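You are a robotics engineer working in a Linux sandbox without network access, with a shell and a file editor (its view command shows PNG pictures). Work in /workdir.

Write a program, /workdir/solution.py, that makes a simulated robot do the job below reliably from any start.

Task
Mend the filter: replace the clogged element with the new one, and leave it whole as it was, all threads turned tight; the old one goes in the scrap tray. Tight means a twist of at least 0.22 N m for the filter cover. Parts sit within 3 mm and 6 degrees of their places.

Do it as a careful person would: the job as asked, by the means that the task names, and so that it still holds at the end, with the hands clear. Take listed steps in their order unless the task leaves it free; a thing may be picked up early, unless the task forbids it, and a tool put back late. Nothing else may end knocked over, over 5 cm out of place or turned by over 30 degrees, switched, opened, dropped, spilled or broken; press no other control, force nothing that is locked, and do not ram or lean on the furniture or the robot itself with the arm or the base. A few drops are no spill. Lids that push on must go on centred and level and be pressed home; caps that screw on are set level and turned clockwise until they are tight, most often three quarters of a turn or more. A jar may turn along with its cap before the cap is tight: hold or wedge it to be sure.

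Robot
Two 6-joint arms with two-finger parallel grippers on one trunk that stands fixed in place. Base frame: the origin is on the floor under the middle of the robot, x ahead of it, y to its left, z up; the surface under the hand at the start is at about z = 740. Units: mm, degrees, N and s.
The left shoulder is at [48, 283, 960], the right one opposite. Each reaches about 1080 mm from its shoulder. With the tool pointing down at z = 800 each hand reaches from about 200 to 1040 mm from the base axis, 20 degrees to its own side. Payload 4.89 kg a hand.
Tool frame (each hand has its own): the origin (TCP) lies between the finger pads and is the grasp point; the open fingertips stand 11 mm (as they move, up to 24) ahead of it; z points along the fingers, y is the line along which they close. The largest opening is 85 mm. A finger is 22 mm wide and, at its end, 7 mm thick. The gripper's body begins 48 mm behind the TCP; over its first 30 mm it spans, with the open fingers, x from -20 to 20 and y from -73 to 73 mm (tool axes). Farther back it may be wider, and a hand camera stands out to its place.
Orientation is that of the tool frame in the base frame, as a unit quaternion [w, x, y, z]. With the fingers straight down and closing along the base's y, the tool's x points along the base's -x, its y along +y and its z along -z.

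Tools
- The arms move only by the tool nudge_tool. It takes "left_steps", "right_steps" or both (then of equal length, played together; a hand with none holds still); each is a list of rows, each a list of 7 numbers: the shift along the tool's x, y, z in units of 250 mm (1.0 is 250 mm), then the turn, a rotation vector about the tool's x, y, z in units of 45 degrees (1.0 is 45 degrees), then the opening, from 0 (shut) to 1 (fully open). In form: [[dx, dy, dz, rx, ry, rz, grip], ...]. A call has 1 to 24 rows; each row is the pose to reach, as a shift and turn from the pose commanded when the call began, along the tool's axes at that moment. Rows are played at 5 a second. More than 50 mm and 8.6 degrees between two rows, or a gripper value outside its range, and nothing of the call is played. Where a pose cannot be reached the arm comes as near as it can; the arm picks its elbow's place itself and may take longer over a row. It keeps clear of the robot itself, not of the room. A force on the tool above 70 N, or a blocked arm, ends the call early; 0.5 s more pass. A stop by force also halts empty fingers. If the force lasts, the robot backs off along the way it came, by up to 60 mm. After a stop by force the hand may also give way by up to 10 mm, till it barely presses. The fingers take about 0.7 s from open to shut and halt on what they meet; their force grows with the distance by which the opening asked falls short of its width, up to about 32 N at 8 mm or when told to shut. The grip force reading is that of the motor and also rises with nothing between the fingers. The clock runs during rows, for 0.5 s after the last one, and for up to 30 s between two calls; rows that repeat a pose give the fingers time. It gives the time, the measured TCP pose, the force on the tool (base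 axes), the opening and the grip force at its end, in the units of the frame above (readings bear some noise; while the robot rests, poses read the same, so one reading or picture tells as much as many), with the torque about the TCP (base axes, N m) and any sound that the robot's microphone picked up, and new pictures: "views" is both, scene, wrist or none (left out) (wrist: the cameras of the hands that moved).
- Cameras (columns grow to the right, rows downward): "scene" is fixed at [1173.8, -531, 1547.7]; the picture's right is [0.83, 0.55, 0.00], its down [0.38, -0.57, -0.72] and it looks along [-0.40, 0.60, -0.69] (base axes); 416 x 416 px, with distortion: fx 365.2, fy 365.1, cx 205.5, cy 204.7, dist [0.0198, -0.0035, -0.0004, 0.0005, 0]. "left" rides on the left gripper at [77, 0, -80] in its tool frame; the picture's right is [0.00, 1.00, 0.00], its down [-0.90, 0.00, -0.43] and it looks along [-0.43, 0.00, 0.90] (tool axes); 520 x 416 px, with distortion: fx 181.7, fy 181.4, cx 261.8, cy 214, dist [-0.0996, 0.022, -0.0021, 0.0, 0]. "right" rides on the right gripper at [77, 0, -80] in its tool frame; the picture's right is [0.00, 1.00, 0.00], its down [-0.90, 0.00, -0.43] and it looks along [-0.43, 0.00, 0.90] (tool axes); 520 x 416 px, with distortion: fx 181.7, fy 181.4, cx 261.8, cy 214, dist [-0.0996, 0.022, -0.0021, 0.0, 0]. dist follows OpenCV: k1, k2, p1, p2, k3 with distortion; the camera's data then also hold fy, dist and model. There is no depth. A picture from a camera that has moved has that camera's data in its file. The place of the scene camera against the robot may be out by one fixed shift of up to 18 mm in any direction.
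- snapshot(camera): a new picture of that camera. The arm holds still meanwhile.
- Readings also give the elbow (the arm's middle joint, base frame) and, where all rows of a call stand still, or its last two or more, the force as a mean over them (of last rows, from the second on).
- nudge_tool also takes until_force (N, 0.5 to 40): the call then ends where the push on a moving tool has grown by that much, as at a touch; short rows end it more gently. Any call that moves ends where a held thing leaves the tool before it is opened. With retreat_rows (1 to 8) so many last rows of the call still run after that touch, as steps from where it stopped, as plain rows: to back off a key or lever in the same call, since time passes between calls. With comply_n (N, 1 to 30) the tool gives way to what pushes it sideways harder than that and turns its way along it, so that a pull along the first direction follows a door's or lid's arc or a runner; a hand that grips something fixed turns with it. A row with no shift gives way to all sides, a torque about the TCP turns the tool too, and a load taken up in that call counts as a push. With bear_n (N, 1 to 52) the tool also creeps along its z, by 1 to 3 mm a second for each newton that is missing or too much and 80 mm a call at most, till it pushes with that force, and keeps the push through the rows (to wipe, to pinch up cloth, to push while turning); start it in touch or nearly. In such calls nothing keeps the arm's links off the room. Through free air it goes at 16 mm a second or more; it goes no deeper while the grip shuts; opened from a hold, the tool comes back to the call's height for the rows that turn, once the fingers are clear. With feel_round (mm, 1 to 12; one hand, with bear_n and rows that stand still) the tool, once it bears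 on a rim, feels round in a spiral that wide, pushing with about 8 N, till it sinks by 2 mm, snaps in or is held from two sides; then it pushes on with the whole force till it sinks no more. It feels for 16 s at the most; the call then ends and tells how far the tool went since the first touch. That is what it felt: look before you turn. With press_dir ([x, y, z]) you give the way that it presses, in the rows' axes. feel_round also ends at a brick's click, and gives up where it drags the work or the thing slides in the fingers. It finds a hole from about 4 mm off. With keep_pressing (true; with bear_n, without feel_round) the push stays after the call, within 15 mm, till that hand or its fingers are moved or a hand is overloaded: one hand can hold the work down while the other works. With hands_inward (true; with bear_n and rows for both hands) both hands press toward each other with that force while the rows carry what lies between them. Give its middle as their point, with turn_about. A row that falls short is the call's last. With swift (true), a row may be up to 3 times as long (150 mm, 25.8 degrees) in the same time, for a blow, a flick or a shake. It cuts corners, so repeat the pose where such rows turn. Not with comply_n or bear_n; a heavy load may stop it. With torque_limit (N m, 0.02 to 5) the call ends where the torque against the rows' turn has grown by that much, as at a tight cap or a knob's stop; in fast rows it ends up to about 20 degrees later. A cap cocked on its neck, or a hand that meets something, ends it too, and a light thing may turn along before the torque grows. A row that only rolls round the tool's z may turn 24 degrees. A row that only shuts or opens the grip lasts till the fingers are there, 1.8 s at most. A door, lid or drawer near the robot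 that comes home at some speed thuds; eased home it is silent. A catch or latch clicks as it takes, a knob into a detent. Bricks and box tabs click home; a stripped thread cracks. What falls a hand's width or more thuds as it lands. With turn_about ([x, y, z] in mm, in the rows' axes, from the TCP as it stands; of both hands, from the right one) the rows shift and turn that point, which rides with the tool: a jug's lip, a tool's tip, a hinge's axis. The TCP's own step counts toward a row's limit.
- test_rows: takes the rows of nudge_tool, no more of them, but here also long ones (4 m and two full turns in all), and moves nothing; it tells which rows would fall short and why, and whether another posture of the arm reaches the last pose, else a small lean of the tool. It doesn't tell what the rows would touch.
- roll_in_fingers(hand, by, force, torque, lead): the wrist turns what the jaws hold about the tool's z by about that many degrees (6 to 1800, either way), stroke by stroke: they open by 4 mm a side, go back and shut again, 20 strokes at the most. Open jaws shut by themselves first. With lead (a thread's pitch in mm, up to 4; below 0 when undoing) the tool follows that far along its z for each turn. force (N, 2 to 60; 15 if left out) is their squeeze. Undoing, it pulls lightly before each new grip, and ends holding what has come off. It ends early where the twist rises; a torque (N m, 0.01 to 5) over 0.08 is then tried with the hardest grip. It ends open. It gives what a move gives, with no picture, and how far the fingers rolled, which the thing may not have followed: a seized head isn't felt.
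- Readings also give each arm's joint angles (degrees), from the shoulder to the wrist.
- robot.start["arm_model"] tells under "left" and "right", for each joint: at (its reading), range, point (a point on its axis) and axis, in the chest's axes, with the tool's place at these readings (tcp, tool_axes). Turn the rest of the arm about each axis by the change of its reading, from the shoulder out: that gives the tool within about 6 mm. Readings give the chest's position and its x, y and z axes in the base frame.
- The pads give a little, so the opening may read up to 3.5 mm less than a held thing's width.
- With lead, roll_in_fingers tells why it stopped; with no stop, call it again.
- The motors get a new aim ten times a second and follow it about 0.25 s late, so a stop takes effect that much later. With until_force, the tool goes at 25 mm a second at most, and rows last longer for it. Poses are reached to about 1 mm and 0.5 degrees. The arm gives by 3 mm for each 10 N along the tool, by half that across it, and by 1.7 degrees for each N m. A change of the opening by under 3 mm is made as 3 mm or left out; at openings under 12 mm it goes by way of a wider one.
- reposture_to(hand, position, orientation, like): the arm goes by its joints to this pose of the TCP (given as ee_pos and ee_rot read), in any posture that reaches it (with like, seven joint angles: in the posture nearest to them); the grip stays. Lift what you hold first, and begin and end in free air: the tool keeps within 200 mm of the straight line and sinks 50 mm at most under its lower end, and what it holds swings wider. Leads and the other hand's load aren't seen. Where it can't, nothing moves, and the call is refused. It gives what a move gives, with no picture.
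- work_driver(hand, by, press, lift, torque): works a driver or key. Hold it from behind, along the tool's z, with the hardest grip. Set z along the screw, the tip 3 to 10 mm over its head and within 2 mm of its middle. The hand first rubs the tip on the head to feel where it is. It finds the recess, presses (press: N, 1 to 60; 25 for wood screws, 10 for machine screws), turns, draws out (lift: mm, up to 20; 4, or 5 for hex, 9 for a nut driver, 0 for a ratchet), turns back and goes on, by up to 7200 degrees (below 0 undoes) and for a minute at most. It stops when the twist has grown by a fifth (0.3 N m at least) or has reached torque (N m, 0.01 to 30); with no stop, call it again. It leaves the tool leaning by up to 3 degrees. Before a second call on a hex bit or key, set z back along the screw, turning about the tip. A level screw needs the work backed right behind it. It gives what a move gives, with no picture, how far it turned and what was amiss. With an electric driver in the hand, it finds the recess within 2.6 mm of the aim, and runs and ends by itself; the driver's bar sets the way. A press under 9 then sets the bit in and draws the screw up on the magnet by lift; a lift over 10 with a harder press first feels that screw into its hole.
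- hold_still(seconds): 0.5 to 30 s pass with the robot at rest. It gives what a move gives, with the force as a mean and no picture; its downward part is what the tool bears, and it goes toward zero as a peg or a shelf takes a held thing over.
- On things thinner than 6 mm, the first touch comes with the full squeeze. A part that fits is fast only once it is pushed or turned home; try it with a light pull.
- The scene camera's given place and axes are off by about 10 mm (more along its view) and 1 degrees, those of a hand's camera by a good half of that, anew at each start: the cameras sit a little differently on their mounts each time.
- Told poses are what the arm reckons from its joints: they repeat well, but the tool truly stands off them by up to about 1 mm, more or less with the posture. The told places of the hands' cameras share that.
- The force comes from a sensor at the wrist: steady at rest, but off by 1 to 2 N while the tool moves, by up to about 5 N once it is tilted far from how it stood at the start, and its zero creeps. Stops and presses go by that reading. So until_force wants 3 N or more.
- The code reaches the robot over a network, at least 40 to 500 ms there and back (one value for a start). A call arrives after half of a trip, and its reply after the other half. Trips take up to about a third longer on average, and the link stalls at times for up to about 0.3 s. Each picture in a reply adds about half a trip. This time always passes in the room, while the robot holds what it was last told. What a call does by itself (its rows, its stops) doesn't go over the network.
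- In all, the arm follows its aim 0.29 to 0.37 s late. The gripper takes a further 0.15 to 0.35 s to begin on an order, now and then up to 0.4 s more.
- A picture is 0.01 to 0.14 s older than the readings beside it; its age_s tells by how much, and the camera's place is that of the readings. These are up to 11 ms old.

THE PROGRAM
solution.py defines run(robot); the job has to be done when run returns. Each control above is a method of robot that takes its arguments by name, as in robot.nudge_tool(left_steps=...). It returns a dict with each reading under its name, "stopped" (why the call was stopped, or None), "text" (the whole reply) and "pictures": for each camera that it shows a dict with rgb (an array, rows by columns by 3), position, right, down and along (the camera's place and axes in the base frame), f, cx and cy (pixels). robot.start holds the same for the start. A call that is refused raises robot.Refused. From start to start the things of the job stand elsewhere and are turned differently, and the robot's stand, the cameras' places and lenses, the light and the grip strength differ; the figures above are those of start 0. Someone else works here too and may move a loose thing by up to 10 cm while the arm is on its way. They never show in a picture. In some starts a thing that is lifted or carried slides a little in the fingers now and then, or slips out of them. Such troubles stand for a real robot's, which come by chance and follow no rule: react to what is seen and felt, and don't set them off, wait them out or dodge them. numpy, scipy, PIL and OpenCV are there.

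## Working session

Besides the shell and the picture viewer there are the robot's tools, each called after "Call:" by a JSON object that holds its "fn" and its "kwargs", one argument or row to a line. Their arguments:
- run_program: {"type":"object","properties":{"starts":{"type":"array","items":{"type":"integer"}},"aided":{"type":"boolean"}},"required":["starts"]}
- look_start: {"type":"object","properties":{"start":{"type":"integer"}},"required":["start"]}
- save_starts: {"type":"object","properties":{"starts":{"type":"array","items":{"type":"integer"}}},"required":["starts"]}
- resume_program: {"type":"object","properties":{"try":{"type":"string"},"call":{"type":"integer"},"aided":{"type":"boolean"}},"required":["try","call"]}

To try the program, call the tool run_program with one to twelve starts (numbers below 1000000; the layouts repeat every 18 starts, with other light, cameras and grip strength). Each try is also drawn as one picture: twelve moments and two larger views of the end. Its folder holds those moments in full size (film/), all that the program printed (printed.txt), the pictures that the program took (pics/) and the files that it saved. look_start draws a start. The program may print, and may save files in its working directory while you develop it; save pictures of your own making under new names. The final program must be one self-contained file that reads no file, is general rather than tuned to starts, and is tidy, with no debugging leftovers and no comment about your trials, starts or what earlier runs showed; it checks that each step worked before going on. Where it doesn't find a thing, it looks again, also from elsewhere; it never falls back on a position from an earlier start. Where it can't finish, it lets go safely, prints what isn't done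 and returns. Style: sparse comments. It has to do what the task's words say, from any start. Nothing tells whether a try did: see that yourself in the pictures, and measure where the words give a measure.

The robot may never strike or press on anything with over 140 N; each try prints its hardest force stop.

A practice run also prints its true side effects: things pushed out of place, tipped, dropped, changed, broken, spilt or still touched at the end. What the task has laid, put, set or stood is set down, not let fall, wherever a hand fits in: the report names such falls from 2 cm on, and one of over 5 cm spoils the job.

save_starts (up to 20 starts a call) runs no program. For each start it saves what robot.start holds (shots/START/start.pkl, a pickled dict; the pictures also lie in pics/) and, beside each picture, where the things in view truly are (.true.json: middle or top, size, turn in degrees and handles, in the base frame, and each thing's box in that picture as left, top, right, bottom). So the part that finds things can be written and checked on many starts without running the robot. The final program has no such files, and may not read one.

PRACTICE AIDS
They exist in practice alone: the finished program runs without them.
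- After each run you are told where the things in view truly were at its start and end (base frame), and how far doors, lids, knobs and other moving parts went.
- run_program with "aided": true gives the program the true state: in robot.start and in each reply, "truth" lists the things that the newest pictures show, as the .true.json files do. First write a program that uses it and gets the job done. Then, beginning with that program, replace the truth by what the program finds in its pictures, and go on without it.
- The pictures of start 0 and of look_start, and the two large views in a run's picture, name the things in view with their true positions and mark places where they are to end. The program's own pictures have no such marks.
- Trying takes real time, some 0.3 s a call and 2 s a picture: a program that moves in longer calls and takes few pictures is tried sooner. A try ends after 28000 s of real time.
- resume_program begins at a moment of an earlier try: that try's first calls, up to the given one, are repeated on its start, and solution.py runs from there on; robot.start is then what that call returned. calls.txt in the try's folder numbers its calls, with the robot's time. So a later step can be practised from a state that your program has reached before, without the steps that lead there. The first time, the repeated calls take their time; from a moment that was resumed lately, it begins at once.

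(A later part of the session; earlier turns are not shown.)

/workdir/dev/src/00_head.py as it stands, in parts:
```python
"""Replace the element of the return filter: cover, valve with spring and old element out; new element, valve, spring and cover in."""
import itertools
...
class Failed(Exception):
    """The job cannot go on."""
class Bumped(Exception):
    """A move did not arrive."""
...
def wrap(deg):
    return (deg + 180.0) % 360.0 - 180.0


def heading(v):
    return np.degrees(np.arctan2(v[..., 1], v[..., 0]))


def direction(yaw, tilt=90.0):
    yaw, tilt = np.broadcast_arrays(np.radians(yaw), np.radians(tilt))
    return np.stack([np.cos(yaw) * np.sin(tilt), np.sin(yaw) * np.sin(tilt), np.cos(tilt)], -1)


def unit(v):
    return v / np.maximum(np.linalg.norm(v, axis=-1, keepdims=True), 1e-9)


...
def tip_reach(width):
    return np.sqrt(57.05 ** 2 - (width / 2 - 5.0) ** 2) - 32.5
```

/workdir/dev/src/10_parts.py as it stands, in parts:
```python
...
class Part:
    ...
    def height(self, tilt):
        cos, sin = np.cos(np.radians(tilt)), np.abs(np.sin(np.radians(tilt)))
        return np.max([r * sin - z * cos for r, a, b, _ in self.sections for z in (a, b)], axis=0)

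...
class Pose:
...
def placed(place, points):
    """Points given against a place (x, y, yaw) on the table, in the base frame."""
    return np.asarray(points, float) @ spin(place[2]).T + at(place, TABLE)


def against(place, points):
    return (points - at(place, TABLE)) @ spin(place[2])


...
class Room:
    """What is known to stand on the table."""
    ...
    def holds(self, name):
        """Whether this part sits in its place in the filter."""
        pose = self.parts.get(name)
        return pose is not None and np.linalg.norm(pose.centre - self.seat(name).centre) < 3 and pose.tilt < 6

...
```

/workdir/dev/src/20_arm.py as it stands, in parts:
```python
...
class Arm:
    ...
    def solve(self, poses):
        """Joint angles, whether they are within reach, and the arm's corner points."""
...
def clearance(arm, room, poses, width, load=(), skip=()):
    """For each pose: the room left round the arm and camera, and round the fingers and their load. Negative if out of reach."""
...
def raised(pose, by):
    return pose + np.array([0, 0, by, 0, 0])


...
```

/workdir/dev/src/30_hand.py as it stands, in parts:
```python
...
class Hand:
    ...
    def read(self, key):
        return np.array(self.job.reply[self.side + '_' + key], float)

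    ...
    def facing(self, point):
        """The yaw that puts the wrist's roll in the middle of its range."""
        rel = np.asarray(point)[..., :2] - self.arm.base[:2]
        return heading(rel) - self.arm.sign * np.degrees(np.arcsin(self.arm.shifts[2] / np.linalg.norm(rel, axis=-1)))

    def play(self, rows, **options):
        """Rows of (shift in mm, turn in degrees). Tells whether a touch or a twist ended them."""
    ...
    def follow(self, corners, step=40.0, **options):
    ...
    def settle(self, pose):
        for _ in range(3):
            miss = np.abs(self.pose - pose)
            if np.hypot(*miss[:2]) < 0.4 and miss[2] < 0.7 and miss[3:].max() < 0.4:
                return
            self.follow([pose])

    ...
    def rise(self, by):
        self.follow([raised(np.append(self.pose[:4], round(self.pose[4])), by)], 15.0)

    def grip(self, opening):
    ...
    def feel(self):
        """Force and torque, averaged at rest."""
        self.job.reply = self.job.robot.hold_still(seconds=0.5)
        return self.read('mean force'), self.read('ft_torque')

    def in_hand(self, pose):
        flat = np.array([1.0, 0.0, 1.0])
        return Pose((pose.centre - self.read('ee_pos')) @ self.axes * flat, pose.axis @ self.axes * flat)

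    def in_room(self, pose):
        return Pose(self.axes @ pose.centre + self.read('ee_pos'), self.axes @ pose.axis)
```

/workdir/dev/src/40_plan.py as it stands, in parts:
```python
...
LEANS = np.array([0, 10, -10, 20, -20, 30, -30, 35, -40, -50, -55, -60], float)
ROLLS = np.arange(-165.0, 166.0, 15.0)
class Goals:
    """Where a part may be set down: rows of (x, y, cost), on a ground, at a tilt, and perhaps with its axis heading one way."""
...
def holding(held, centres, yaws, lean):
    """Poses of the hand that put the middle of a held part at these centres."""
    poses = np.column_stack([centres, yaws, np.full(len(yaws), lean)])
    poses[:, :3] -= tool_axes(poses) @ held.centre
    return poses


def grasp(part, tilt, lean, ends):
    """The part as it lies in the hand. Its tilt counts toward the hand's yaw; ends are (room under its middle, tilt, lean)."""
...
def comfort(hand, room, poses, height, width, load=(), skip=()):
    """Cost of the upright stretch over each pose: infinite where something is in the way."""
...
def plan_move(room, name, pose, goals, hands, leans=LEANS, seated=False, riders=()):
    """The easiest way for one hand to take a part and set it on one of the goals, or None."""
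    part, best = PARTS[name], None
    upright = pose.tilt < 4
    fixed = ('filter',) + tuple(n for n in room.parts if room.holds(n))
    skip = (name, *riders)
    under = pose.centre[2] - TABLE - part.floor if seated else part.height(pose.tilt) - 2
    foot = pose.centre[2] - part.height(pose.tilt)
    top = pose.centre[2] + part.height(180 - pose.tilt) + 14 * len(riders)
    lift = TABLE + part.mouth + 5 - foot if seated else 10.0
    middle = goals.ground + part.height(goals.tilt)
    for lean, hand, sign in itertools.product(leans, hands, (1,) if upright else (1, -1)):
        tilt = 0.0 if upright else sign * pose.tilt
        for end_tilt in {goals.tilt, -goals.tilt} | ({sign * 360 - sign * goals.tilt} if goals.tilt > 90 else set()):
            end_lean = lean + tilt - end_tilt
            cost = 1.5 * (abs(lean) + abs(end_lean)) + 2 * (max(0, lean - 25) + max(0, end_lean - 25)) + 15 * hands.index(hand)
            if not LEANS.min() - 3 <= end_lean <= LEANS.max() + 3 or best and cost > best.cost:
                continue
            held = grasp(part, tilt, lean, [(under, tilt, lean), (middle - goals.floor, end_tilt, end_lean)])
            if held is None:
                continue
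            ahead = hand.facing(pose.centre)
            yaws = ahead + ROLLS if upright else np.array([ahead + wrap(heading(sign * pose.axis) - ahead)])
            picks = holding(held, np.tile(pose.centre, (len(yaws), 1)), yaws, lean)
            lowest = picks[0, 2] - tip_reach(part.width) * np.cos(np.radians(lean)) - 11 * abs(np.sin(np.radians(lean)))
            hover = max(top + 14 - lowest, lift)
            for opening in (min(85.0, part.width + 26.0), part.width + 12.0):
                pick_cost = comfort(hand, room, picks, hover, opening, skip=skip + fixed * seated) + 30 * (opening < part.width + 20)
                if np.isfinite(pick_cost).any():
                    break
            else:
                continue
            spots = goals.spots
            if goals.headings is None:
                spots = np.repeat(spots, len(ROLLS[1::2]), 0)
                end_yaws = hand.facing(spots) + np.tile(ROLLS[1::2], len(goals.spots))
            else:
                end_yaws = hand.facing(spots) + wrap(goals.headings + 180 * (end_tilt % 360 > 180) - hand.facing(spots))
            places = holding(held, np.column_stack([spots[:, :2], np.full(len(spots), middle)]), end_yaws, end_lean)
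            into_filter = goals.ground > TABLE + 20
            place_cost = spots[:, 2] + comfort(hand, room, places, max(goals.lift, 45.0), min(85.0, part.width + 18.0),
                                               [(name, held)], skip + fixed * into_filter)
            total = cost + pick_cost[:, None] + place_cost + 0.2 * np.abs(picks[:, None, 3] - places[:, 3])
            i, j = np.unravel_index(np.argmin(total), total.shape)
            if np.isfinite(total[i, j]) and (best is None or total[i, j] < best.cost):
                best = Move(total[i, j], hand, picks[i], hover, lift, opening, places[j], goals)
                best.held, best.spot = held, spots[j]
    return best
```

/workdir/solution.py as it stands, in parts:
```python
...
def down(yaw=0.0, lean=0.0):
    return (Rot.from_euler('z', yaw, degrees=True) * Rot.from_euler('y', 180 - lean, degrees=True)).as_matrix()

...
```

```bash
cd /workdir && python3 - <<'EOF'
s=open('/workdir/dev/src/40_plan.py').read()
s=s.replace("""    upright = pose.tilt < 4
""","""    plumb = min(pose.tilt, 180 - pose.tilt) < 4
""")
s=s.replace("""(1,) if upright else (1, -1)):
        tilt = 0.0 if upright else sign * pose.tilt
        for end_tilt in {goals.tilt, -goals.tilt} | ({sign * 360 - sign * goals.tilt} if goals.tilt > 90 else set()):""","""(1,) if pose.tilt < 4 else (1, -1)):
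        tilt = sign * (180.0 * round(pose.tilt / 180) if plumb else pose.tilt)
        for end_tilt in {goals.tilt, -goals.tilt}:""")
s=s.replace("ahead + ROLLS if upright else","ahead + ROLLS if plumb else").replace("180 * (end_tilt % 360 > 180)","180 * (end_tilt < 0)")
open('/workdir/dev/src/40_plan.py','w').write(s)
EOF
cat > dev/src/60_job.py <<'EOF'


# ---------------------------------------------------------------- the job

PITCH = 2.0
TIGHT = 0.36
STACK = ('old element', 'new element', 'valve', 'spring', 'cover')


class Job(Eyes):
    def __init__(self, robot):
        self.robot, self.reply = robot, robot.start
        self.room = Room()
        self.hands = [Hand(self, side) for side in SIDES]
        self.main = None
        self.flats = 0.0
        self.loose = self.tight = False
        Eyes.__init__(self)

    def other(self, hand):
        return self.hands[1 - self.hands.index(hand)]

    def use(self, hand):
        idle = self.other(hand)
        if np.abs(idle.pose - idle.home).max() > 20:
            idle.go(idle.home)
        return hand

    def in_tray(self, name):
        p = against(self.room.tray, self.room.parts[name].centre)
        return bool((np.abs(p[:2]) < TRAY[:2] - 15).all() and p[2] < TRAY_FLOOR + PARTS[name].half + 4)

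    def on_filter(self, name):
        centre = self.room.parts[name].centre
        return np.linalg.norm(centre[:2] - self.room.filter[:2]) < 25 and centre[2] > TABLE + 55

    def riders(self, name):
        valve, spring = self.room.parts.get('valve'), self.room.parts.get('spring')
        riding = name == 'valve' and spring is not None and valve.tilt < 20 and np.linalg.norm(spring.centre - valve.centre - 16 * valve.axis) < 5
        return ('spring',) if riding else ()

    # ---- carrying

    def free_spots(self, name, near, pitch=30.0):
        """Bare places on the table in front of the leaflet, as rows of (x, y, cost), nearest first."""
        offsets = np.arange(-540.0, 541.0, pitch)
        points = np.array([at(self.room.filter[:2] + [a, b], TABLE + 5) for a in offsets for b in offsets])
        points = points[against(self.room.leaflet, points)[:, 1] < -40]
        skip = (name, *self.riders(name))
        gap = self.room.gap(points, skip) - PARTS[name].radius
        others = [np.linalg.norm(points - p.centre, axis=1) for n, p in self.room.parts.items() if n not in skip]
        cost = 0.5 * np.linalg.norm(points[:, :2] - near[:2], axis=1) + 2 * np.maximum(0, 45 - gap) + np.maximum(0, 120 - np.min(others, 0))
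        keep = (gap > 18) & self.bare(points, skip)
        spots = np.column_stack([points[:, :2], cost])[keep]
        return spots[np.argsort(spots[:, 2])]

    def ready_spots(self, name, spots):
        """Those spots from which the main hand can take the standing part with its fingers straight down."""
        part = PARTS[name]
        held = grasp(part, 0.0, 0.0, [(part.seat - part.floor, 0.0, 0.0)])
        spots = spots[np.linalg.norm(spots[:, :2] - self.main.arm.base[:2], axis=1) < self.main.arm.upper + self.main.arm.fore + 80][:60]
        centres = np.column_stack([spots[:, :2], np.full(len(spots), TABLE + part.half)])
        cost = np.min([comfort(self.main, self.room, holding(held, centres, self.main.facing(centres) + roll, 0.0), 50.0,
                               min(85.0, part.width + 26.0), skip=(name, *self.riders(name))) for roll in (-90, -45, 0, 45, 90)], 0)
        return (spots + np.outer(cost, [0, 0, 1]))[np.isfinite(cost)] if np.isfinite(cost).any() else spots[:0]

    def plan(self, name, goals, hands=None, leans=LEANS, pose=None):
        if not len(goals.spots):
            return None
        riders = self.riders(name)
        seated = pose is None and self.on_filter(name) and self.room.parts[name].tilt < 12
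        return plan_move(self.room, name, pose or self.room.parts[name], goals, hands or [self.main, self.other(self.main)],
                         leans[np.abs(leans) <= 20] if riders else leans, seated, riders)

    def take(self, name, planner):
        """Go over a part, look at it again, grip it and lift it. Gives the move, or None if it has to be planned anew."""
        for _ in range(4):
            move = planner()
            if move is None:
                return None
            hand = self.use(move.hand)
            if abs(hand.opening - move.opening) > 3:
                hand.grip(move.opening)
            hand.go(raised(move.pick, move.hover))
            before = self.room.parts[name]
            pose = self.inspect(hand, name)
            if pose is None:
                return None
            if np.linalg.norm(pose.centre - before.centre) < 6 and pose.axis @ before.axis > 0.99:
                break
        else:
            return None
        riders = self.riders(name)
        yaw = move.pick[3]
        if 4 < pose.tilt < 176:
            yaw += wrap(heading(pose.axis) - heading(before.axis))
        pick = holding(move.held, pose.centre[None], [yaw], move.pick[4])[0]
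        hand.settle(raised(pick, move.hover))
        if hand.follow([pick], 5.0, until_force=7):
            raise Bumped(f'a finger met something on the way down to the {name}')
        hand.settle(pick)
        hand.grip(0)
        if abs(hand.width - PARTS[name].width) > 4.5:
            raise Bumped(f'the fingers shut to {hand.width} mm on the {name}')
        hand.load = [(name, hand.in_hand(pose))]
        hand.load += [(n, Pose(hand.load[0][1].centre + 16 * hand.load[0][1].axis, hand.load[0][1].axis)) for n in riders]
        self.note_grip(hand)
        for n, _ in hand.load:
            del self.room.parts[n]
        if move.lift > 12 and hand.follow([raised(pick, 8.0)], 2.0, until_force=15):
            raise Bumped(f'the {name} is stuck')
        hand.follow([raised(pick, move.lift)], 12.0)
        return move

    def release(self, hand, rise):
        load = [(name, hand.in_room(pose)) for name, pose in hand.load]
        hand.grip(min(85.0, PARTS[load[0][0]].width + 18.0))
        self.room.parts.update(load)
        hand.rise(rise)

    def set_down(self, name, move):
        hand, goals = move.hand, move.goals
        hand.go(raised(move.place, goals.lift))
        if not hand.follow([raised(move.place, -12.0)], 2.5, until_force=3.5):
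            raise Bumped(f'nothing under the {name}')
        if hand.pose[2] > move.place[2] + goals.lift - 1.5 and goals.lift > 20:
            raise Bumped(f'something under the {name}')
        self.release(hand, move.hover)
        self.inspect(hand, name)

    def shift(self, name, planner):
        move = self.take(name, planner)
        if move:
            self.set_down(name, move)
        return move

    def way_up(self, name, spots, pose, steps):
        """The first of at most so many moves that leave a part standing."""
        part = PARTS[name]
        if steps == 1:
            return self.plan(name, Goals(spots[::max(1, len(spots) // 24)]), pose=pose)
        now = pose or self.room.parts[name]
        roomy = spots[self.room.gap(np.column_stack([spots[:, :2], np.full(len(spots), TABLE + 5)]), (name,)) > 75]
        for tilt in [t for t in part.rests[1:] if -100 < t - now.tilt < 25]:
            for spot, way in itertools.product(roomy[::max(1, len(roomy) // 14)], np.arange(0.0, 360.0 if tilt < 180 else 1.0, 45.0)):
                there = Pose(at(spot, TABLE + part.height(tilt)), direction(way, tilt))
                move = self.plan(name, Goals(spot, tilt=tilt, headings=np.array([way])), pose=pose)
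                if move and self.way_up(name, spots, there, steps - 1):
                    return move
        return None

    def bring_near(self, name):
        """One move toward having the part stand within easy reach of the main hand."""
        def planner():
            pose = self.room.parts[name]
            move = self.plan(name, Goals(self.ready_spots(name, self.free_spots(name, self.room.filter))[:30]))
            spots = self.free_spots(name, pose.centre)[:200]
            if pose.tilt < 20:
                return move or self.plan(name, Goals(self.ready_spots(name, spots)))
            for steps in (1, 2, 3):
                move = move or self.way_up(name, spots, None, steps)
            return move

        if not self.shift(name, planner) and name in self.room.parts:
            raise Bumped(f'no way to take the {name}')

    def scrap(self):
        name = 'old element'

        def planner():
            offsets = np.array([(a, b, 0) for a in (-30, -15, 0, 15, 30) for b in (-12, 0, 12)], float)
            spots = np.column_stack([placed(self.room.tray, offsets)[:, :2], 2 * np.linalg.norm(offsets, axis=1)])
            if self.room.parts[name].tilt < 45 or self.room.parts[name].tilt > 135:
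                return self.plan(name, Goals(spots, TABLE + TRAY_FLOOR, 180.0 * (self.room.parts[name].tilt > 90), lift=36.0))
            spots = np.repeat(spots[4:11:3], 2, 0)
            return self.plan(name, Goals(spots, TABLE + TRAY_FLOOR, 90.0, self.room.tray[2] + np.tile([0.0, 180.0], 3), lift=36.0))

        move = self.take(name, planner)
        if move is None:
            if name in self.room.parts:
                self.bring_near(name)
            return
        before = self.room.tray.copy()
        move.hand.go(raised(move.place, move.goals.lift))
        self.find_tray(move.hand)
        move.place[:2] += placed(self.room.tray, against(before, at(move.spot, TABLE)))[:2] - move.spot[:2]
        self.set_down(name, move)

    # ---- putting back

    def install(self, name):
        part, hand = PARTS[name], self.main
        goals = Goals([[*self.room.filter[:2], 0]], TABLE + part.seat - part.half, floor=TABLE + part.floor,
                      lift=part.mouth + 5 - part.seat + part.half)
        move = self.take(name, lambda: self.plan(name, goals, [hand], np.zeros(1)) if self.room.parts[name].tilt < 4 else None)
        if move is None:
            if name in self.room.parts:
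                self.bring_near(name)
            return
        hand.go(raised(move.place, goals.lift))
        seat = self.room.seat(name).centre + 6.0 * UP * (name == 'cover')
        for offset in (0, 0, 1.5, -1.5, 3, -3):
            self.check_grip(hand)
            held = hand.load[0][1]
            lean = -np.degrees(np.arctan2(held.axis[0], -held.axis[2]))
            pose = holding(held, (seat + offset * direction(move.place[3]))[None], move.place[3:4], lean)[0]
            over = raised(pose, part.mouth + 4 + TABLE - seat[2] + part.half)
            hand.follow([over], 5.0)
            hand.settle(over)
            hand.follow([raised(pose, -5.0)], 3.0, until_force=3.5)
            left = hand.pose[2] - pose[2]
            print(name, 'left', left)
            if left < 2.5:
                break
            hand.follow([over], 5.0)
        else:
            raise Bumped(f'the {name} does not go in')
        if name == 'cover':
            self.start_thread(hand)
        else:
            self.release(hand, move.hover)
            self.inspect(hand, name)

    # ---- the thread

    def grip_cover(self, height, roll):
        """Grip the cover on the filter across two flats, with the wrist rolled about so far. Gives the twist read before."""
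        hand = self.use(self.main)
        yaw = hand.facing(self.room.filter) + roll
        yaw += (self.flats - yaw + 15) % 30 - 15
        pose = np.array([*self.room.filter[:2], TABLE + PARTS['cover'].seat + height + tip_reach(58), yaw, 0.0])
        if hand.opening < 85:
            hand.grip(85.0)
        if np.linalg.norm(hand.pose[:3] - pose[:3]) > 10:
            hand.go(raised(pose, 42.0))
            if hand.follow([pose], 5.0, until_force=7):
                raise Bumped('a finger met the cover')
        elif abs(hand.pose[3] - yaw) > 2:
            hand.roll(hand.pose[3] - yaw, step=23.0)
        hand.settle(pose)
        rest = hand.feel()
        hand.grip(0)
        if abs(hand.width - 58.5) > 4:
            raise Bumped(f'the fingers shut to {hand.width} mm on the cover')
        return rest

    def turn_cover(self, angle, **options):
        """Clockwise by this angle, following the thread. Gives the angle made and whether the twist ended it."""
        hand, start, stopped = self.main, self.main.pose[3], False
        for share in np.diff(np.linspace(0, angle, 1 + int(np.ceil(abs(angle) / 190)))):
            stopped = stopped or hand.roll(share, share / 360 * PITCH, **options)
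        self.flats += hand.pose[3] - start
        return start - hand.pose[3], stopped

    def comes_free(self, rest):
        hand, before = self.main, self.main.pose[2]
        hand.play([[0, 0, -z, 0, 0, 0] for z in (1, 2, 3, 3, 3)])
        free = hand.pose[2] - before > 2 and hand.feel()[0][2] - rest[0][2] > -3
        hand.play([[0, 0, z, 0, 0, 0] for z in (1, 2, 3)])
        return free

    def unscrew(self):
        turned = 0.0
        for _ in range(10):
            rest = self.grip_cover(min(turned / 360 * PITCH, 6.0), -135.0)
            turned -= self.turn_cover(-270.0)[0]
            if self.comes_free(rest):
                self.main.grip(85.0)
                self.room.parts['cover'] = Pose(self.room.seat('cover').centre + 6 * UP)
                self.loose = True
                return
        raise Failed('the cover does not come off')

    def start_thread(self, hand):
        hand.load = []
        self.room.parts['cover'] = Pose(self.room.seat('cover').centre + 6 * UP)
        self.flats = hand.pose[3]
        turned = 0.0
        for _ in range(8):
            rest = self.grip_cover(max(6.0 - turned / 360 * PITCH, 0.0), 135.0)
            if turned == 0:
                hand.play([[0, 0, 0.8, 0, 0, 0], [0, 0, 1.5, 0, 0, 0]])
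            angle, stopped = self.turn_cover(270.0, torque_limit=0.2)
            turned += angle
            print('turned', turned, stopped, hand.pose)
            if stopped:
                break
        for _ in range(14):
            hand.roll(2.5)
            twist = hand.feel()[1][2] - rest[1][2]
            print('twist', twist)
            if twist > TIGHT:
                break
        hand.grip(85.0)
        hand.rise(45.0)
        self.room.parts['cover'] = self.room.seat('cover')
        self.tight = True

    # ---- the order of work

    def step(self):
        """Do the next thing. Gives False when nothing is left."""
        parts = self.room.parts
        lost = [name for name in STACK if name not in parts]
        if lost:
            self.search(lost)
        elif not self.loose:
            self.unscrew()
        elif not self.in_tray('old element'):
            above = [name for name in ('cover', 'valve', 'spring') if self.on_filter(name)]
            self.bring_near(above[0]) if above else self.scrap()
        elif not self.tight:
            self.install(next((name for name in STACK[1:-1] if not self.room.holds(name)), 'cover'))
        else:
            return False
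        return True

    def mend(self):
        self.survey()
        for _ in range(40):
            try:
                if not self.step():
                    break
            except Dropped:
                hand = next(hand for hand in self.hands if hand.load)
                print('dropped', hand.load[0][0])
                hand.load = []
                return
        for hand in self.hands:
            hand.go(hand.home)
EOF
cat > dev/aided.py <<'EOF'


import pickle
np.set_printoptions(precision=1, suppress=True, linewidth=160)
TRUE = {'cover': 'filter cover', 'valve': 'bypass valve', 'spring': 'hold-down spring', 'old element': 'clogged element', 'new element': 'new element'}
LOG = []
class Eyes:
    def __init__(self): self.T = {t['name']: t for t in self.robot.start['truth']}
    def snap(self, cam, tag, hand=None):
        r = self.robot.snapshot(camera=cam)
        T = {t['name']: t for t in r['truth']}
        self.T.update(T)
        LOG.append(dict(tag=tag, cam=cam, pic=r['pictures'][cam], truth=T, reply={k: v for k, v in self.reply.items() if k not in ('pictures', 'truth', 'text')},
                        load=[(n, p.centre, p.axis) for n, p in hand.load] if hand else []))
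        return T
    def survey(self):
        T, r = self.T, self.room
        r.filter = np.array([*T['filter cover']['centre'][:2], 90.])
        t = T['scrap tray']; r.tray = np.array([*t.get('centre', t.get('top'))[:2], t['yaw']])
        t = T['leaflet']; r.leaflet = np.array([*(np.array(t['centre']) - 96.5 * direction(t['yaw'] + 90.))[:2], t['yaw']])
        r.parts['new element'] = Pose(T['new element']['centre'])
        for n in ('cover', 'valve', 'spring', 'old element'): r.parts[n] = r.seat(n)
        self.main = min(self.hands, key=lambda h: np.linalg.norm(h.arm.base[:2] - r.filter[:2]))
        for h in self.hands: h.follow([np.array([*h.pose[:2], 1110, 0, 0])])
        for h in (self.other(self.main), self.main):
            self.use(h)
            def reach(p):
                while not h.arm.solve(p[None])[1][0] or clearance(h.arm, r, p, 85)[0][0] < 10: p = p + [*(10 * unit(h.arm.base[:2] - p[:2])), 0, 0, 0]
                return p
            h.go(reach(np.array([r.filter[0] - 60, r.filter[1] - 130 * h.arm.sign, 1070, 0, 0]))); self.snap(h.side, 'over')
            for roll in ((-120, 120, 0) if h is self.main else (-60, 30)):
                p = reach(np.array([*r.filter[:2], 915, h.facing(r.filter) + roll, 0]))
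                h.go(p); self.snap(h.side, 'calib')
    def inspect(self, hand, name):
        T = self.snap(hand.side, 'see:' + name, hand)
        for n in [name] + ['spring'] * (name == 'valve'):
            if TRUE[n] in T: self.room.parts[n] = Pose(T[TRUE[n]]['centre']); print(self.reply['t'], 'see', n, T[TRUE[n]]['centre'], T[TRUE[n]]['tilt'])
        return self.room.parts[name]
    def note_grip(self, hand): self.snap(hand.side, 'held:' + hand.load[0][0], hand)
    def check_grip(self, hand):
        T = self.snap(hand.side, 'carried:' + hand.load[0][0], hand); t = T[TRUE[hand.load[0][0]]]
        print('carried', hand.in_hand(Pose(t['centre'])).centre - hand.load[0][1].centre, t['tilt'])
    def find_tray(self, hand): self.snap(hand.side, 'tray', hand)
    def bare(self, points, skip): return (np.abs(points[:, 1] - self.room.filter[1]) < 450) & (points[:, 0] < self.room.filter[0] + 170)
EOF
cat > dev/aided_run.py <<'EOF'


def run(robot):
    job = Job(robot)
    try:
        job.mend()
        job.snap('scene', 'end')
    finally:
        pickle.dump(dict(start={k: v for k, v in robot.start.items()}, log=LOG), open('log.pkl', 'wb'))
EOF
cat dev/src/{00_head,10_parts,20_arm,30_hand,40_plan}.py dev/aided.py dev/src/60_job.py dev/aided_run.py > solution.py
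```

```text
(no output)
```

Call:
{"fn": "run_program", "kwargs": {
  "starts": [0],
  "aided": true
}}

```text
start 0: the program crashed; ended at 218 s after 112 calls; force stops 0; side effects: none; picture: runs/011_start0/film.png
truly, at the start (base frame, mm): new element middle [900.0, 211.0, 780.0], turned 64.0 degrees; filter cover middle [870.0, 60.0, 848.0], turned 90.0 degrees; scrap tray top [860.0, -190.0, 744.0], turned 92.0 degrees; leaflet middle [639.0, 26.0, 873.0], turned 87.0 degrees; wipes carton middle [530.0, 530.0, 795.0], turned 84.0 degrees
truly, at the end (base frame, mm): new element middle [900.0, 211.0, 780.0], turned 64.0 degrees; bypass valve middle [931.0, 329.0, 753.0], turned 93.0 degrees; hold-down spring middle [931.0, 330.0, 769.0], turned 93.0 degrees; filter cover middle [812.0, 270.0, 777.0], turned 0.0 degrees; clogged element middle [860.0, -190.0, 784.0], turned 89.0 degrees; scrap tray top [860.0, -190.0, 744.0], turned 92.0 degrees; scrap tray middle [860.0, -190.0, 756.0], turned 92.0 degrees; leaflet middle [639.0, 26.0, 873.0], turned 87.0 degrees; wipes carton middle [530.0, 530.0, 795.0], turned 84.0 degrees
142.8 see cover [870.0, 60.0, 854.0] 0
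161.2 see cover [812.0, 270.0, 777.0] 0
165.4 see valve [870.0, 60.0, 851.0] 0
165.4 see spring [870.0, 60.0, 867.0] 0
182.9 see valve [931.0, 329.0, 753.0] 0
182.9 see spring [931.0, 330.0, 769.0] 0
192.6 see old element [870.0, 60.0, 806.0] 0
217.4 see old element [860.0, -190.0, 784.0] 0
Traceback (most recent call last):
  File "solution.py", line 907, in run
    job.mend()
    ~~~~~~~~^^
  File "solution.py", line 893, in mend
    if not self.step():
           ~~~~~~~~~^^
  File "solution.py", line 884, in step
    self.install(next((name for name in STACK[1:-1] if not self.room.holds(name)), 'cover'))
    ~~~~~~~~~~~~^^^^^^^^^^^^^^^^^^^^^^^^^^^^^^^^^^^^^^^^^^^^^^^^^^^^^^^^^^^^^^^^^^^^^^^^^^^^
  File "solution.py", line 766, in install
    move = self.take(name, lambda: self.plan(name, goals, [hand], np.zeros(1)) if self.room.parts[name].tilt < 4 else None)
  File "solution.py", line 649, in take
    move = planner()
  File "solution.py", line 766, in <lambda>
    move = self.take(name, lambda: self.plan(name, goals, [hand], np.zeros(1)) if self.room.parts[name].tilt < 4 else None)
                                   ~~~~~~~~~^^^^^^^^^^^^^^^^^^^^^^^^^^^^^^^^^^
  File "solution.py", line 643, in plan
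    return plan_move(self.room, name, pose or self.room.parts[name], goals, hands or [self.main, self.other(self.main)],
  File "solution.py", line 507, in plan_move
    pick_cost = comfort(hand, room, picks, hover, opening, skip=skip + fixed * seated) + 30 * (opening < part.width + 20)
                                                                       ~~~~~~^~~~~~~~
TypeError: can't multiply sequence by non-int of type 'numpy.bool'
```

```bash
cd /workdir && sed -i 's/skip=skip + fixed \* seated)/skip=skip + (fixed if seated else ()))/; s/skip + fixed \* into_filter)/skip + (fixed if into_filter else ()))/' dev/src/40_plan.py && cat dev/src/{00_head,10_parts,20_arm,30_hand,40_plan}.py dev/aided.py dev/src/60_job.py dev/aided_run.py > solution.py
```

```text
(no output)
```

Call:
{"fn": "run_program", "kwargs": {
  "starts": [0,3,7],
  "aided": true
}}

```text
start 0: the program ran to its end; ended at 376 s after 220 calls; force stops 0; side effects: none; picture: runs/012_start0/film.png
truly, at the start (base frame, mm): new element middle [900.0, 211.0, 780.0], turned 64.0 degrees; filter cover middle [870.0, 60.0, 848.0], turned 90.0 degrees; scrap tray top [860.0, -190.0, 744.0], turned 92.0 degrees; leaflet middle [639.0, 26.0, 873.0], turned 87.0 degrees; wipes carton middle [530.0, 530.0, 795.0], turned 84.0 degrees
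truly, at the end (base frame, mm): new element middle [870.0, 60.0, 806.0], turned 54.0 degrees; filter cover middle [870.0, 60.0, 848.0], turned 96.0 degrees; clogged element middle [860.0, -190.0, 784.0], turned 89.0 degrees; scrap tray top [860.0, -190.0, 744.0], turned 92.0 degrees; wipes carton middle [530.0, 530.0, 795.0], turned 84.0 degrees
123.8 see cover [870.0, 60.0, 854.0] 0
147.5 see cover [811.0, 269.0, 777.0] 0
152.1 see valve [870.0, 60.0, 851.0] 0
152.1 see spring [870.0, 60.0, 867.0] 0
173.6 see valve [930.0, 329.0, 753.0] 0
173.6 see spring [930.0, 329.0, 769.0] 0
184.1 see old element [870.0, 60.0, 806.0] 0
209.3 see old element [860.0, -190.0, 784.0] 0
218.7 see new element [900.0, 211.0, 780.0] 0
carried [-0.4 -0.  -0.5] 0
new element left -0.09926983577497595
242.0 see new element [870.0, 60.0, 806.0] 0
244.6 see valve [930.0, 329.0, 753.0] 0
244.6 see spring [930.0, 329.0, 769.0] 0
carried [-0.1 -0.  -0.7] 0
valve left -0.10090464404072463
264.6 see valve [869.0, 60.0, 851.0] 0
264.6 see spring [869.0, 60.0, 867.0] 0
268.3 see cover [811.0, 269.0, 777.0] 0
carried [ 0.7 -0.   0. ] 1
cover left 0.10250192503326616
turned 269.7942194488293 False [ 869.8   60.3  872.6 -135.3    0.1]
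turned 539.7912954725132 False [ 870.7   60.4  870.4 -165.3   -0.2]
turned 809.9254228337331 False [ 870.4   60.5  868.6 -165.2   -0.2]
turned 1067.4728405235282 True [ 870.3   60.6  867.6 -152.6   -0.1]
twist 0.32
twist 0.35
twist 0.39

start 3: the program ran to its end; ended at 475 s after 229 calls; force stops 0; side effects: none; picture: runs/012_start3/film.png
truly, at the start (base frame, mm): new element middle [1000.0, 140.0, 780.0], turned -19.0 degrees; filter cover middle [870.0, 60.0, 848.0], turned 90.0 degrees; scrap tray top [860.0, -190.0, 744.0], turned 92.0 degrees; leaflet middle [622.0, 156.0, 873.0], turned 104.0 degrees; wipes carton middle [530.0, 530.0, 795.0], turned 84.0 degrees; scrap tray middle [860.0, -190.0, 756.0], turned 92.0 degrees
truly, at the end (base frame, mm): new element middle [870.0, 60.0, 806.0], turned -26.0 degrees; filter cover middle [870.0, 60.0, 848.0], turned 94.0 degrees; clogged element middle [860.0, -190.0, 784.0], turned 89.0 degrees; scrap tray top [860.0, -190.0, 744.0], turned 92.0 degrees; wipes carton middle [530.0, 530.0, 795.0], turned 84.0 degrees
147.4 see cover [870.0, 60.0, 854.0] 0
172.9 see cover [870.0, 240.0, 777.0] 0
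178.1 see valve [870.0, 60.0, 851.0] 0
178.1 see spring [870.0, 60.0, 867.0] 0
201.2 see valve [780.0, 270.0, 753.0] 0
201.2 see spring [780.0, 271.0, 769.0] 0
212.2 see old element [870.0, 60.0, 806.0] 0
244.7 see old element [860.0, -190.0, 784.0] 0
255.9 see new element [1000.0, 140.0, 780.0] 0
279.9 see new element [930.0, 330.0, 780.0] 0
283.9 see new element [930.0, 330.0, 780.0] 0
carried [-0.4  0.   0.4] 0
new element left 0.4011042486919223
310.3 see new element [870.0, 60.0, 806.0] 0
313.6 see valve [780.0, 270.0, 753.0] 0
313.6 see spring [780.0, 271.0, 769.0] 0
carried [-0.4  0.   0.3] 0
valve left 0.30007475241984594
337.2 see valve [871.0, 60.0, 851.0] 0
337.2 see spring [871.0, 60.0, 867.0] 0
342.1 see cover [870.0, 240.0, 777.0] 0
carried [-0.1  0.   0.2] 0
cover left 0.10000432916979207
turned 269.43280850254763 False [ 870.3   60.6  872.4 -135.    -0.1]
turned 539.4639092444662 False [ 870.4   60.2  870.8 -164.8   -0. ]
turned 809.3379238290083 False [ 870.1   60.3  868.7 -164.6   -0.1]
turned 1065.9923915772256 True [ 870.2   60.1  867.6 -151.3   -0.3]
twist 0.27
twist 0.31
twist 0.34
twist 0.35
twist 0.37

start 7: the program ran to its end; ended at 249 s after 119 calls; force stops 0; side effects: none; picture: runs/012_start7/film.png
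truly, at the start (base frame, mm): new element middle [896.0, 22.0, 780.0], turned -92.0 degrees; filter cover middle [820.0, -90.0, 848.0], turned 90.0 degrees; scrap tray top [810.0, -340.0, 744.0], turned 92.0 degrees; leaflet middle [551.0, -158.0, 873.0], turned 81.0 degrees; wipes carton middle [480.0, 380.0, 795.0], turned 84.0 degrees; scrap tray middle [810.0, -340.0, 756.0], turned 92.0 degrees
truly, at the end (base frame, mm): new element middle [896.0, 22.0, 780.0], turned -92.0 degrees; bypass valve middle [910.0, -240.0, 753.0], turned 79.0 degrees; hold-down spring middle [910.0, -240.0, 769.0], turned 79.0 degrees; filter cover middle [790.0, 90.0, 777.0], turned 16.0 degrees; clogged element middle [810.0, -324.0, 784.0], turned 86.0 degrees; scrap tray top [810.0, -340.0, 744.0], turned 92.0 degrees; scrap tray middle [810.0, -340.0, 756.0], turned 92.0 degrees; leaflet middle [551.0, -158.0, 873.0], turned 81.0 degrees; wipes carton middle [480.0, 380.0, 795.0], turned 84.0 degrees
171.7 see cover [820.0, -90.0, 854.0] 0
199.7 see cover [790.0, 90.0, 777.0] 0
204.5 see valve [820.0, -90.0, 851.0] 0
204.5 see spring [820.0, -90.0, 867.0] 0
228.6 see valve [910.0, -240.0, 753.0] 0
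228.6 see spring [910.0, -240.0, 769.0] 0
232.9 see old element [820.0, -90.0, 806.0] 0
dropped old element
```

```bash
cd /workdir && sed -i "s/; print(self.reply\['t'\], 'see', n, T\[TRUE\[n\]\]\['centre'\], T\[TRUE\[n\]\]\['tilt'\])//" dev/aided.py && sed -i "/print('turned'/d; /print('twist'/d" dev/src/60_job.py && cat dev/src/{00_head,10_parts,20_arm,30_hand,40_plan}.py dev/aided.py dev/src/60_job.py dev/aided_run.py > solution.py; cat > dev/drop_run.py <<'EOF'


def run(robot):
    job = Job(robot)
    rng = np.random.default_rng(int(abs(robot.start['left_ee_pos'][0]) * 10))
    try:
        job.survey(); job.unscrew()
        room = job.room
        for name in ('cover', 'valve', 'old element', 'new element'):
            try:
                move = job.take(name, lambda: job.plan(name, Goals(job.free_spots(name, room.filter)[:40])))
                if move is None: continue
                h = move.hand
                for _ in range(50):
                    p = np.array([*(room.filter[:2] + rng.uniform([-70, -150], [60, 250])), move.pick[2] * 0 + 890 + 50 * (name == 'cover'), move.pick[3] + rng.uniform(-60, 60), rng.uniform(-25, 20)])
                    if np.linalg.norm(p[:2] - room.filter[:2]) > 75 and min(clearance(h.arm, room, p, 85, h.load))[0] > 15: break
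                h.go(p); h.grip(85.0); h.rise(25); job.feel = h.feel()
            except Dropped:
                for h in job.hands: h.load = []; h.grip(85.0)
                print('slipped', name)
        for h in job.hands:
            job.use(h)
            for dx, dy, z, yaw in [(-30, 330, 1020, 0), (0, 120, 1000, -30), (0, 120, 1000, 60), (-20, 0, 950, 0)]:
                p = np.array([room.filter[0] + dx, room.filter[1] - dy * h.arm.sign, z, -yaw * h.arm.sign, 0])
                while clearance(h.arm, room, p, 85)[0][0] < 10 and p[0] > 500: p = p + [*(10 * unit(h.arm.base[:2] - p[:2])), 0, 0, 3]
                try: h.go(p); job.snap(h.side, 'scan')
                except Bumped as e: print(e)
        job.hands[1].go(job.hands[1].home); job.snap('scene', 'end')
        for n, tn in TRUE.items():
            t = job.T[tn]; c = np.array(t['centre']); print(n, c, t['yaw'], t['tilt'])
            h = job.use(min(job.hands, key=lambda h: np.linalg.norm(h.arm.base[:2] - c[:2])))
            for roll in (-40, 60):
                p = np.array([*c[:2], 880, h.facing(c) + roll, 0])
                while min(clearance(h.arm, room, p, 85))[0] < 15 and p[2] < 1100: p = p + [*(10 * unit(h.arm.base[:2] - p[:2])), 5, 0, 0]
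                try: h.go(p); job.snap(h.side, 'near:' + n)
                except Bumped as e: print(e)
    finally:
        pickle.dump(dict(start={k: v for k, v in robot.start.items()}, log=LOG), open('log.pkl', 'wb'))
EOF
```

```text
(no output)
```

Call:
{"fn": "run_program", "kwargs": {
  "starts": [1,4,6,9,10,13,15,17],
  "aided": true
}}

```text
start 1: the program crashed; ended at 255 s after 146 calls; force stops 0; side effects: rf new is still touched; picture: runs/013_start1/film.png
truly, at the start (base frame, mm): new element middle [697.0, 156.0, 780.0], turned 52.0 degrees; filter cover middle [770.0, 10.0, 848.0], turned 90.0 degrees; scrap tray top [760.0, -240.0, 744.0], turned 92.0 degrees; leaflet middle [496.0, -91.0, 873.0], turned 98.0 degrees; scrap tray middle [760.0, -240.0, 756.0], turned 92.0 degrees; wipes carton middle [430.0, 480.0, 795.0], turned 84.0 degrees
truly, at the end (base frame, mm): new element middle [767.0, 12.0, 865.0], turned 41.0 degrees; bypass valve middle [890.0, 101.0, 753.0], turned 99.0 degrees; hold-down spring middle [890.0, 101.0, 769.0], turned 99.0 degrees; filter cover middle [650.0, 10.0, 777.0], turned 86.0 degrees; clogged element middle [760.0, -239.0, 784.0], turned 87.0 degrees; scrap tray top [760.0, -240.0, 744.0], turned 92.0 degrees; leaflet middle [496.0, -91.0, 873.0], turned 98.0 degrees; scrap tray middle [760.0, -240.0, 756.0], turned 92.0 degrees
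carried [-0.9  0.   0.3] 0
new element left 10.299999999999955
carried [-0.9  0.  -0.3] 1
new element left 10.600000000000023
carried [-0.4  0.  -0.3] 1
new element left 12.600000000000023
carried [0.4 0.  0.2] 1
new element left 55.299999999999955
carried [-0.1  0.   0.1] 2
new element left 48.299999999999955
carried [ 0.   0.  -0.3] 2
new element left 55.39999999999998
Traceback (most recent call last):
  File "solution.py", line 905, in run
    job.mend()
    ~~~~~~~~^^
  File "solution.py", line 891, in mend
    if not self.step():
           ~~~~~~~~~^^
  File "solution.py", line 882, in step
    self.install(next((name for name in STACK[1:-1] if not self.room.holds(name)), 'cover'))
    ~~~~~~~~~~~~^^^^^^^^^^^^^^^^^^^^^^^^^^^^^^^^^^^^^^^^^^^^^^^^^^^^^^^^^^^^^^^^^^^^^^^^^^^^
  File "solution.py", line 788, in install
    raise Bumped(f'the {name} does not go in')
<run_path>.Bumped: the new element does not go in

start 4: the program ran to its end; ended at 315 s after 142 calls; force stops 0; side effects: none; picture: runs/013_start4/film.png
truly, at the start (base frame, mm): new element middle [933.0, 159.0, 780.0], turned 162.0 degrees; filter cover middle [770.0, 60.0, 848.0], turned 90.0 degrees; scrap tray top [760.0, -190.0, 744.0], turned 92.0 degrees; leaflet middle [532.0, 41.0, 873.0], turned 85.0 degrees; scrap tray middle [760.0, -190.0, 756.0], turned 92.0 degrees; wipes carton middle [430.0, 530.0, 795.0], turned 84.0 degrees
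truly, at the end (base frame, mm): new element middle [887.0, 84.0, 780.0], turned 167.0 degrees; bypass valve middle [680.0, -60.0, 753.0], turned 79.0 degrees; hold-down spring middle [681.0, -60.0, 769.0], turned 79.0 degrees; filter cover middle [770.0, 239.0, 777.0], turned -1.0 degrees; clogged element middle [759.0, -190.0, 784.0], turned 88.0 degrees; scrap tray top [760.0, -190.0, 744.0], turned 92.0 degrees; scrap tray middle [760.0, -190.0, 756.0], turned 92.0 degrees; leaflet middle [532.0, 41.0, 873.0], turned 85.0 degrees
dropped new element

start 6: the program ran to its end; ended at 252 s after 134 calls; force stops 0; side effects: none; picture: runs/013_start6/film.png
truly, at the start (base frame, mm): new element middle [666.0, 224.0, 780.0], turned -142.0 degrees; filter cover middle [770.0, 60.0, 848.0], turned 90.0 degrees; scrap tray top [760.0, -190.0, 744.0], turned 92.0 degrees; leaflet middle [477.0, 13.0, 873.0], turned 91.0 degrees; wipes carton middle [430.0, 530.0, 795.0], turned 84.0 degrees; scrap tray middle [760.0, -190.0, 756.0], turned 92.0 degrees
truly, at the end (base frame, mm): new element middle [681.0, 198.0, 780.0], turned -145.0 degrees; bypass valve middle [889.0, 120.0, 753.0], turned 96.0 degrees; hold-down spring middle [889.0, 120.0, 769.0], turned 97.0 degrees; filter cover middle [652.0, 60.0, 777.0], turned 92.0 degrees; clogged element middle [759.0, -191.0, 784.0], turned 88.0 degrees; scrap tray top [760.0, -190.0, 744.0], turned 92.0 degrees; leaflet middle [477.0, 13.0, 873.0], turned 91.0 degrees; scrap tray middle [760.0, -190.0, 756.0], turned 92.0 degrees
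dropped new element

start 9: the program ran to its end; ended at 496 s after 244 calls; force stops 0; side effects: none; picture: runs/013_start9/film.png
truly, at the start (base frame, mm): new element middle [804.0, 163.0, 780.0], turned 162.0 degrees; filter cover middle [820.0, -40.0, 848.0], turned 90.0 degrees; scrap tray top [810.0, -290.0, 744.0], turned 92.0 degrees; leaflet middle [567.0, -87.0, 873.0], turned 80.0 degrees; wipes carton middle [480.0, 430.0, 795.0], turned 84.0 degrees; scrap tray middle [810.0, -290.0, 756.0], turned 92.0 degrees
truly, at the end (base frame, mm): new element middle [820.0, -40.0, 806.0], turned 146.0 degrees; bypass valve middle [820.0, -40.0, 851.0], turned 90.0 degrees; hold-down spring middle [820.0, -40.0, 867.0], turned 90.0 degrees; filter cover middle [820.0, -40.0, 848.0], turned 3.0 degrees; clogged element middle [810.0, -290.0, 784.0], turned 88.0 degrees; scrap tray top [810.0, -290.0, 744.0], turned 92.0 degrees; wipes carton middle [480.0, 430.0, 795.0], turned 84.0 degrees
carried [ 0.5 -0.  -0.3] 0
new element left 0.0020147164228774272
carried [0.1 0.  0.7] 1
valve left 0.0006053962064243024
carried [ 0.2 -0.   0. ] 0
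cover left 0.20035811502361867

start 10: the program ran to its end; ended at 305 s after 182 calls; force stops 0; side effects: none; picture: runs/013_start10/film.png
truly, at the start (base frame, mm): new element middle [998.0, 264.0, 780.0], turned 110.0 degrees; filter cover middle [820.0, 60.0, 848.0], turned 90.0 degrees; scrap tray top [810.0, -190.0, 744.0], turned 92.0 degrees; leaflet middle [582.0, 72.0, 873.0], turned 101.0 degrees; scrap tray middle [810.0, -190.0, 756.0], turned 92.0 degrees; wipes carton middle [480.0, 530.0, 795.0], turned 84.0 degrees
truly, at the end (base frame, mm): new element middle [820.0, 60.0, 806.0], turned 101.0 degrees; bypass valve middle [820.0, 60.0, 851.0], turned 94.0 degrees; hold-down spring middle [820.0, 60.0, 867.0], turned 91.0 degrees; filter cover middle [820.0, 221.0, 777.0], turned 103.0 degrees; clogged element middle [810.0, -191.0, 784.0], turned 89.0 degrees; scrap tray top [810.0, -190.0, 744.0], turned 92.0 degrees; leaflet middle [582.0, 72.0, 873.0], turned 101.0 degrees; scrap tray middle [810.0, -190.0, 756.0], turned 92.0 degrees
carried [ 0.3 -0.  -0.2] 0
new element left 0.09753765851871776
carried [ 0.4  0.  -0.4] 0
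valve left 0.3006256802153757
dropped cover

start 13: the program ran to its end; ended at 283 s after 161 calls; force stops 0; side effects: none; picture: runs/013_start13/film.png
truly, at the start (base frame, mm): new element middle [904.0, 234.0, 780.0], turned -88.0 degrees; filter cover middle [870.0, 60.0, 848.0], turned 90.0 degrees; scrap tray top [860.0, -190.0, 744.0], turned 92.0 degrees; wipes carton middle [530.0, 530.0, 795.0], turned 84.0 degrees; leaflet middle [602.0, 60.0, 873.0], turned 89.0 degrees
truly, at the end (base frame, mm): new element middle [869.0, 60.0, 806.0], turned -104.0 degrees; bypass valve middle [869.0, 60.0, 851.0], turned 105.0 degrees; hold-down spring middle [870.0, 60.0, 867.0], turned 105.0 degrees; filter cover middle [776.0, 137.0, 770.0], turned 167.0 degrees; clogged element middle [860.0, -190.0, 784.0], turned 89.0 degrees; scrap tray top [860.0, -190.0, 744.0], turned 92.0 degrees; leaflet middle [602.0, 60.0, 873.0], turned 89.0 degrees; scrap tray middle [860.0, -190.0, 756.0], turned 92.0 degrees
  return multiply(a.ravel()[:, newaxis], b.ravel()[newaxis, :], out)
carried [ 0.4  0.  -0.3] 0
new element left -0.0996468888513391
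carried [-0.4 -0.   0.1] 0
valve left 0.10207744625472515
dropped cover

start 15: the program ran to its end; ended at 402 s after 245 calls; force stops 0; side effects: none; picture: runs/013_start15/film.png
truly, at the start (base frame, mm): new element middle [906.0, -54.0, 780.0], turned 119.0 degrees; filter cover middle [770.0, -40.0, 848.0], turned 90.0 degrees; scrap tray top [760.0, -290.0, 744.0], turned 92.0 degrees; leaflet middle [502.0, -91.0, 873.0], turned 103.0 degrees; wipes carton middle [430.0, 430.0, 795.0], turned 84.0 degrees
truly, at the end (base frame, mm): new element middle [771.0, -40.0, 806.0], turned 123.0 degrees; filter cover middle [770.0, -40.0, 848.0], turned 3.0 degrees; clogged element middle [760.0, -290.0, 784.0], turned 87.0 degrees; scrap tray top [760.0, -290.0, 744.0], turned 92.0 degrees
carried [ 0.1  0.  -0.3] 0
new element left -0.30092714854697533
carried [ 0.1  0.  -0.2] 0
valve left 0.09940159606412635
carried [-0.6 -0.   0.7] 0
cover left 0.5000384950817534

start 17: the program ran to its end; ended at 360 s after 195 calls; force stops 0; side effects: none; picture: runs/013_start17/film.png
truly, at the start (base frame, mm): new element middle [812.0, 352.0, 780.0], turned -100.0 degrees; filter cover middle [870.0, 110.0, 848.0], turned 90.0 degrees; scrap tray top [860.0, -140.0, 744.0], turned 92.0 degrees; wipes carton middle [530.0, 580.0, 795.0], turned 84.0 degrees; leaflet middle [641.0, 170.0, 873.0], turned 89.0 degrees; scrap tray middle [860.0, -140.0, 756.0], turned 92.0 degrees
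truly, at the end (base frame, mm): new element middle [870.0, 110.0, 806.0], turned -102.0 degrees; filter cover middle [870.0, 110.0, 848.0], turned 96.0 degrees; clogged element middle [859.0, -140.0, 784.0], turned 90.0 degrees; scrap tray top [860.0, -140.0, 744.0], turned 92.0 degrees; wipes carton middle [530.0, 580.0, 795.0], turned 84.0 degrees
carried [ 0.6  0.  -0.1] 0
new element left -6.721434033352125e-05
carried [1.  0.  0.5] 0
valve left 0.10021909824081376
carried [-0.5 -0.  -0.1] 1
cover left 0.5000385988525977
```

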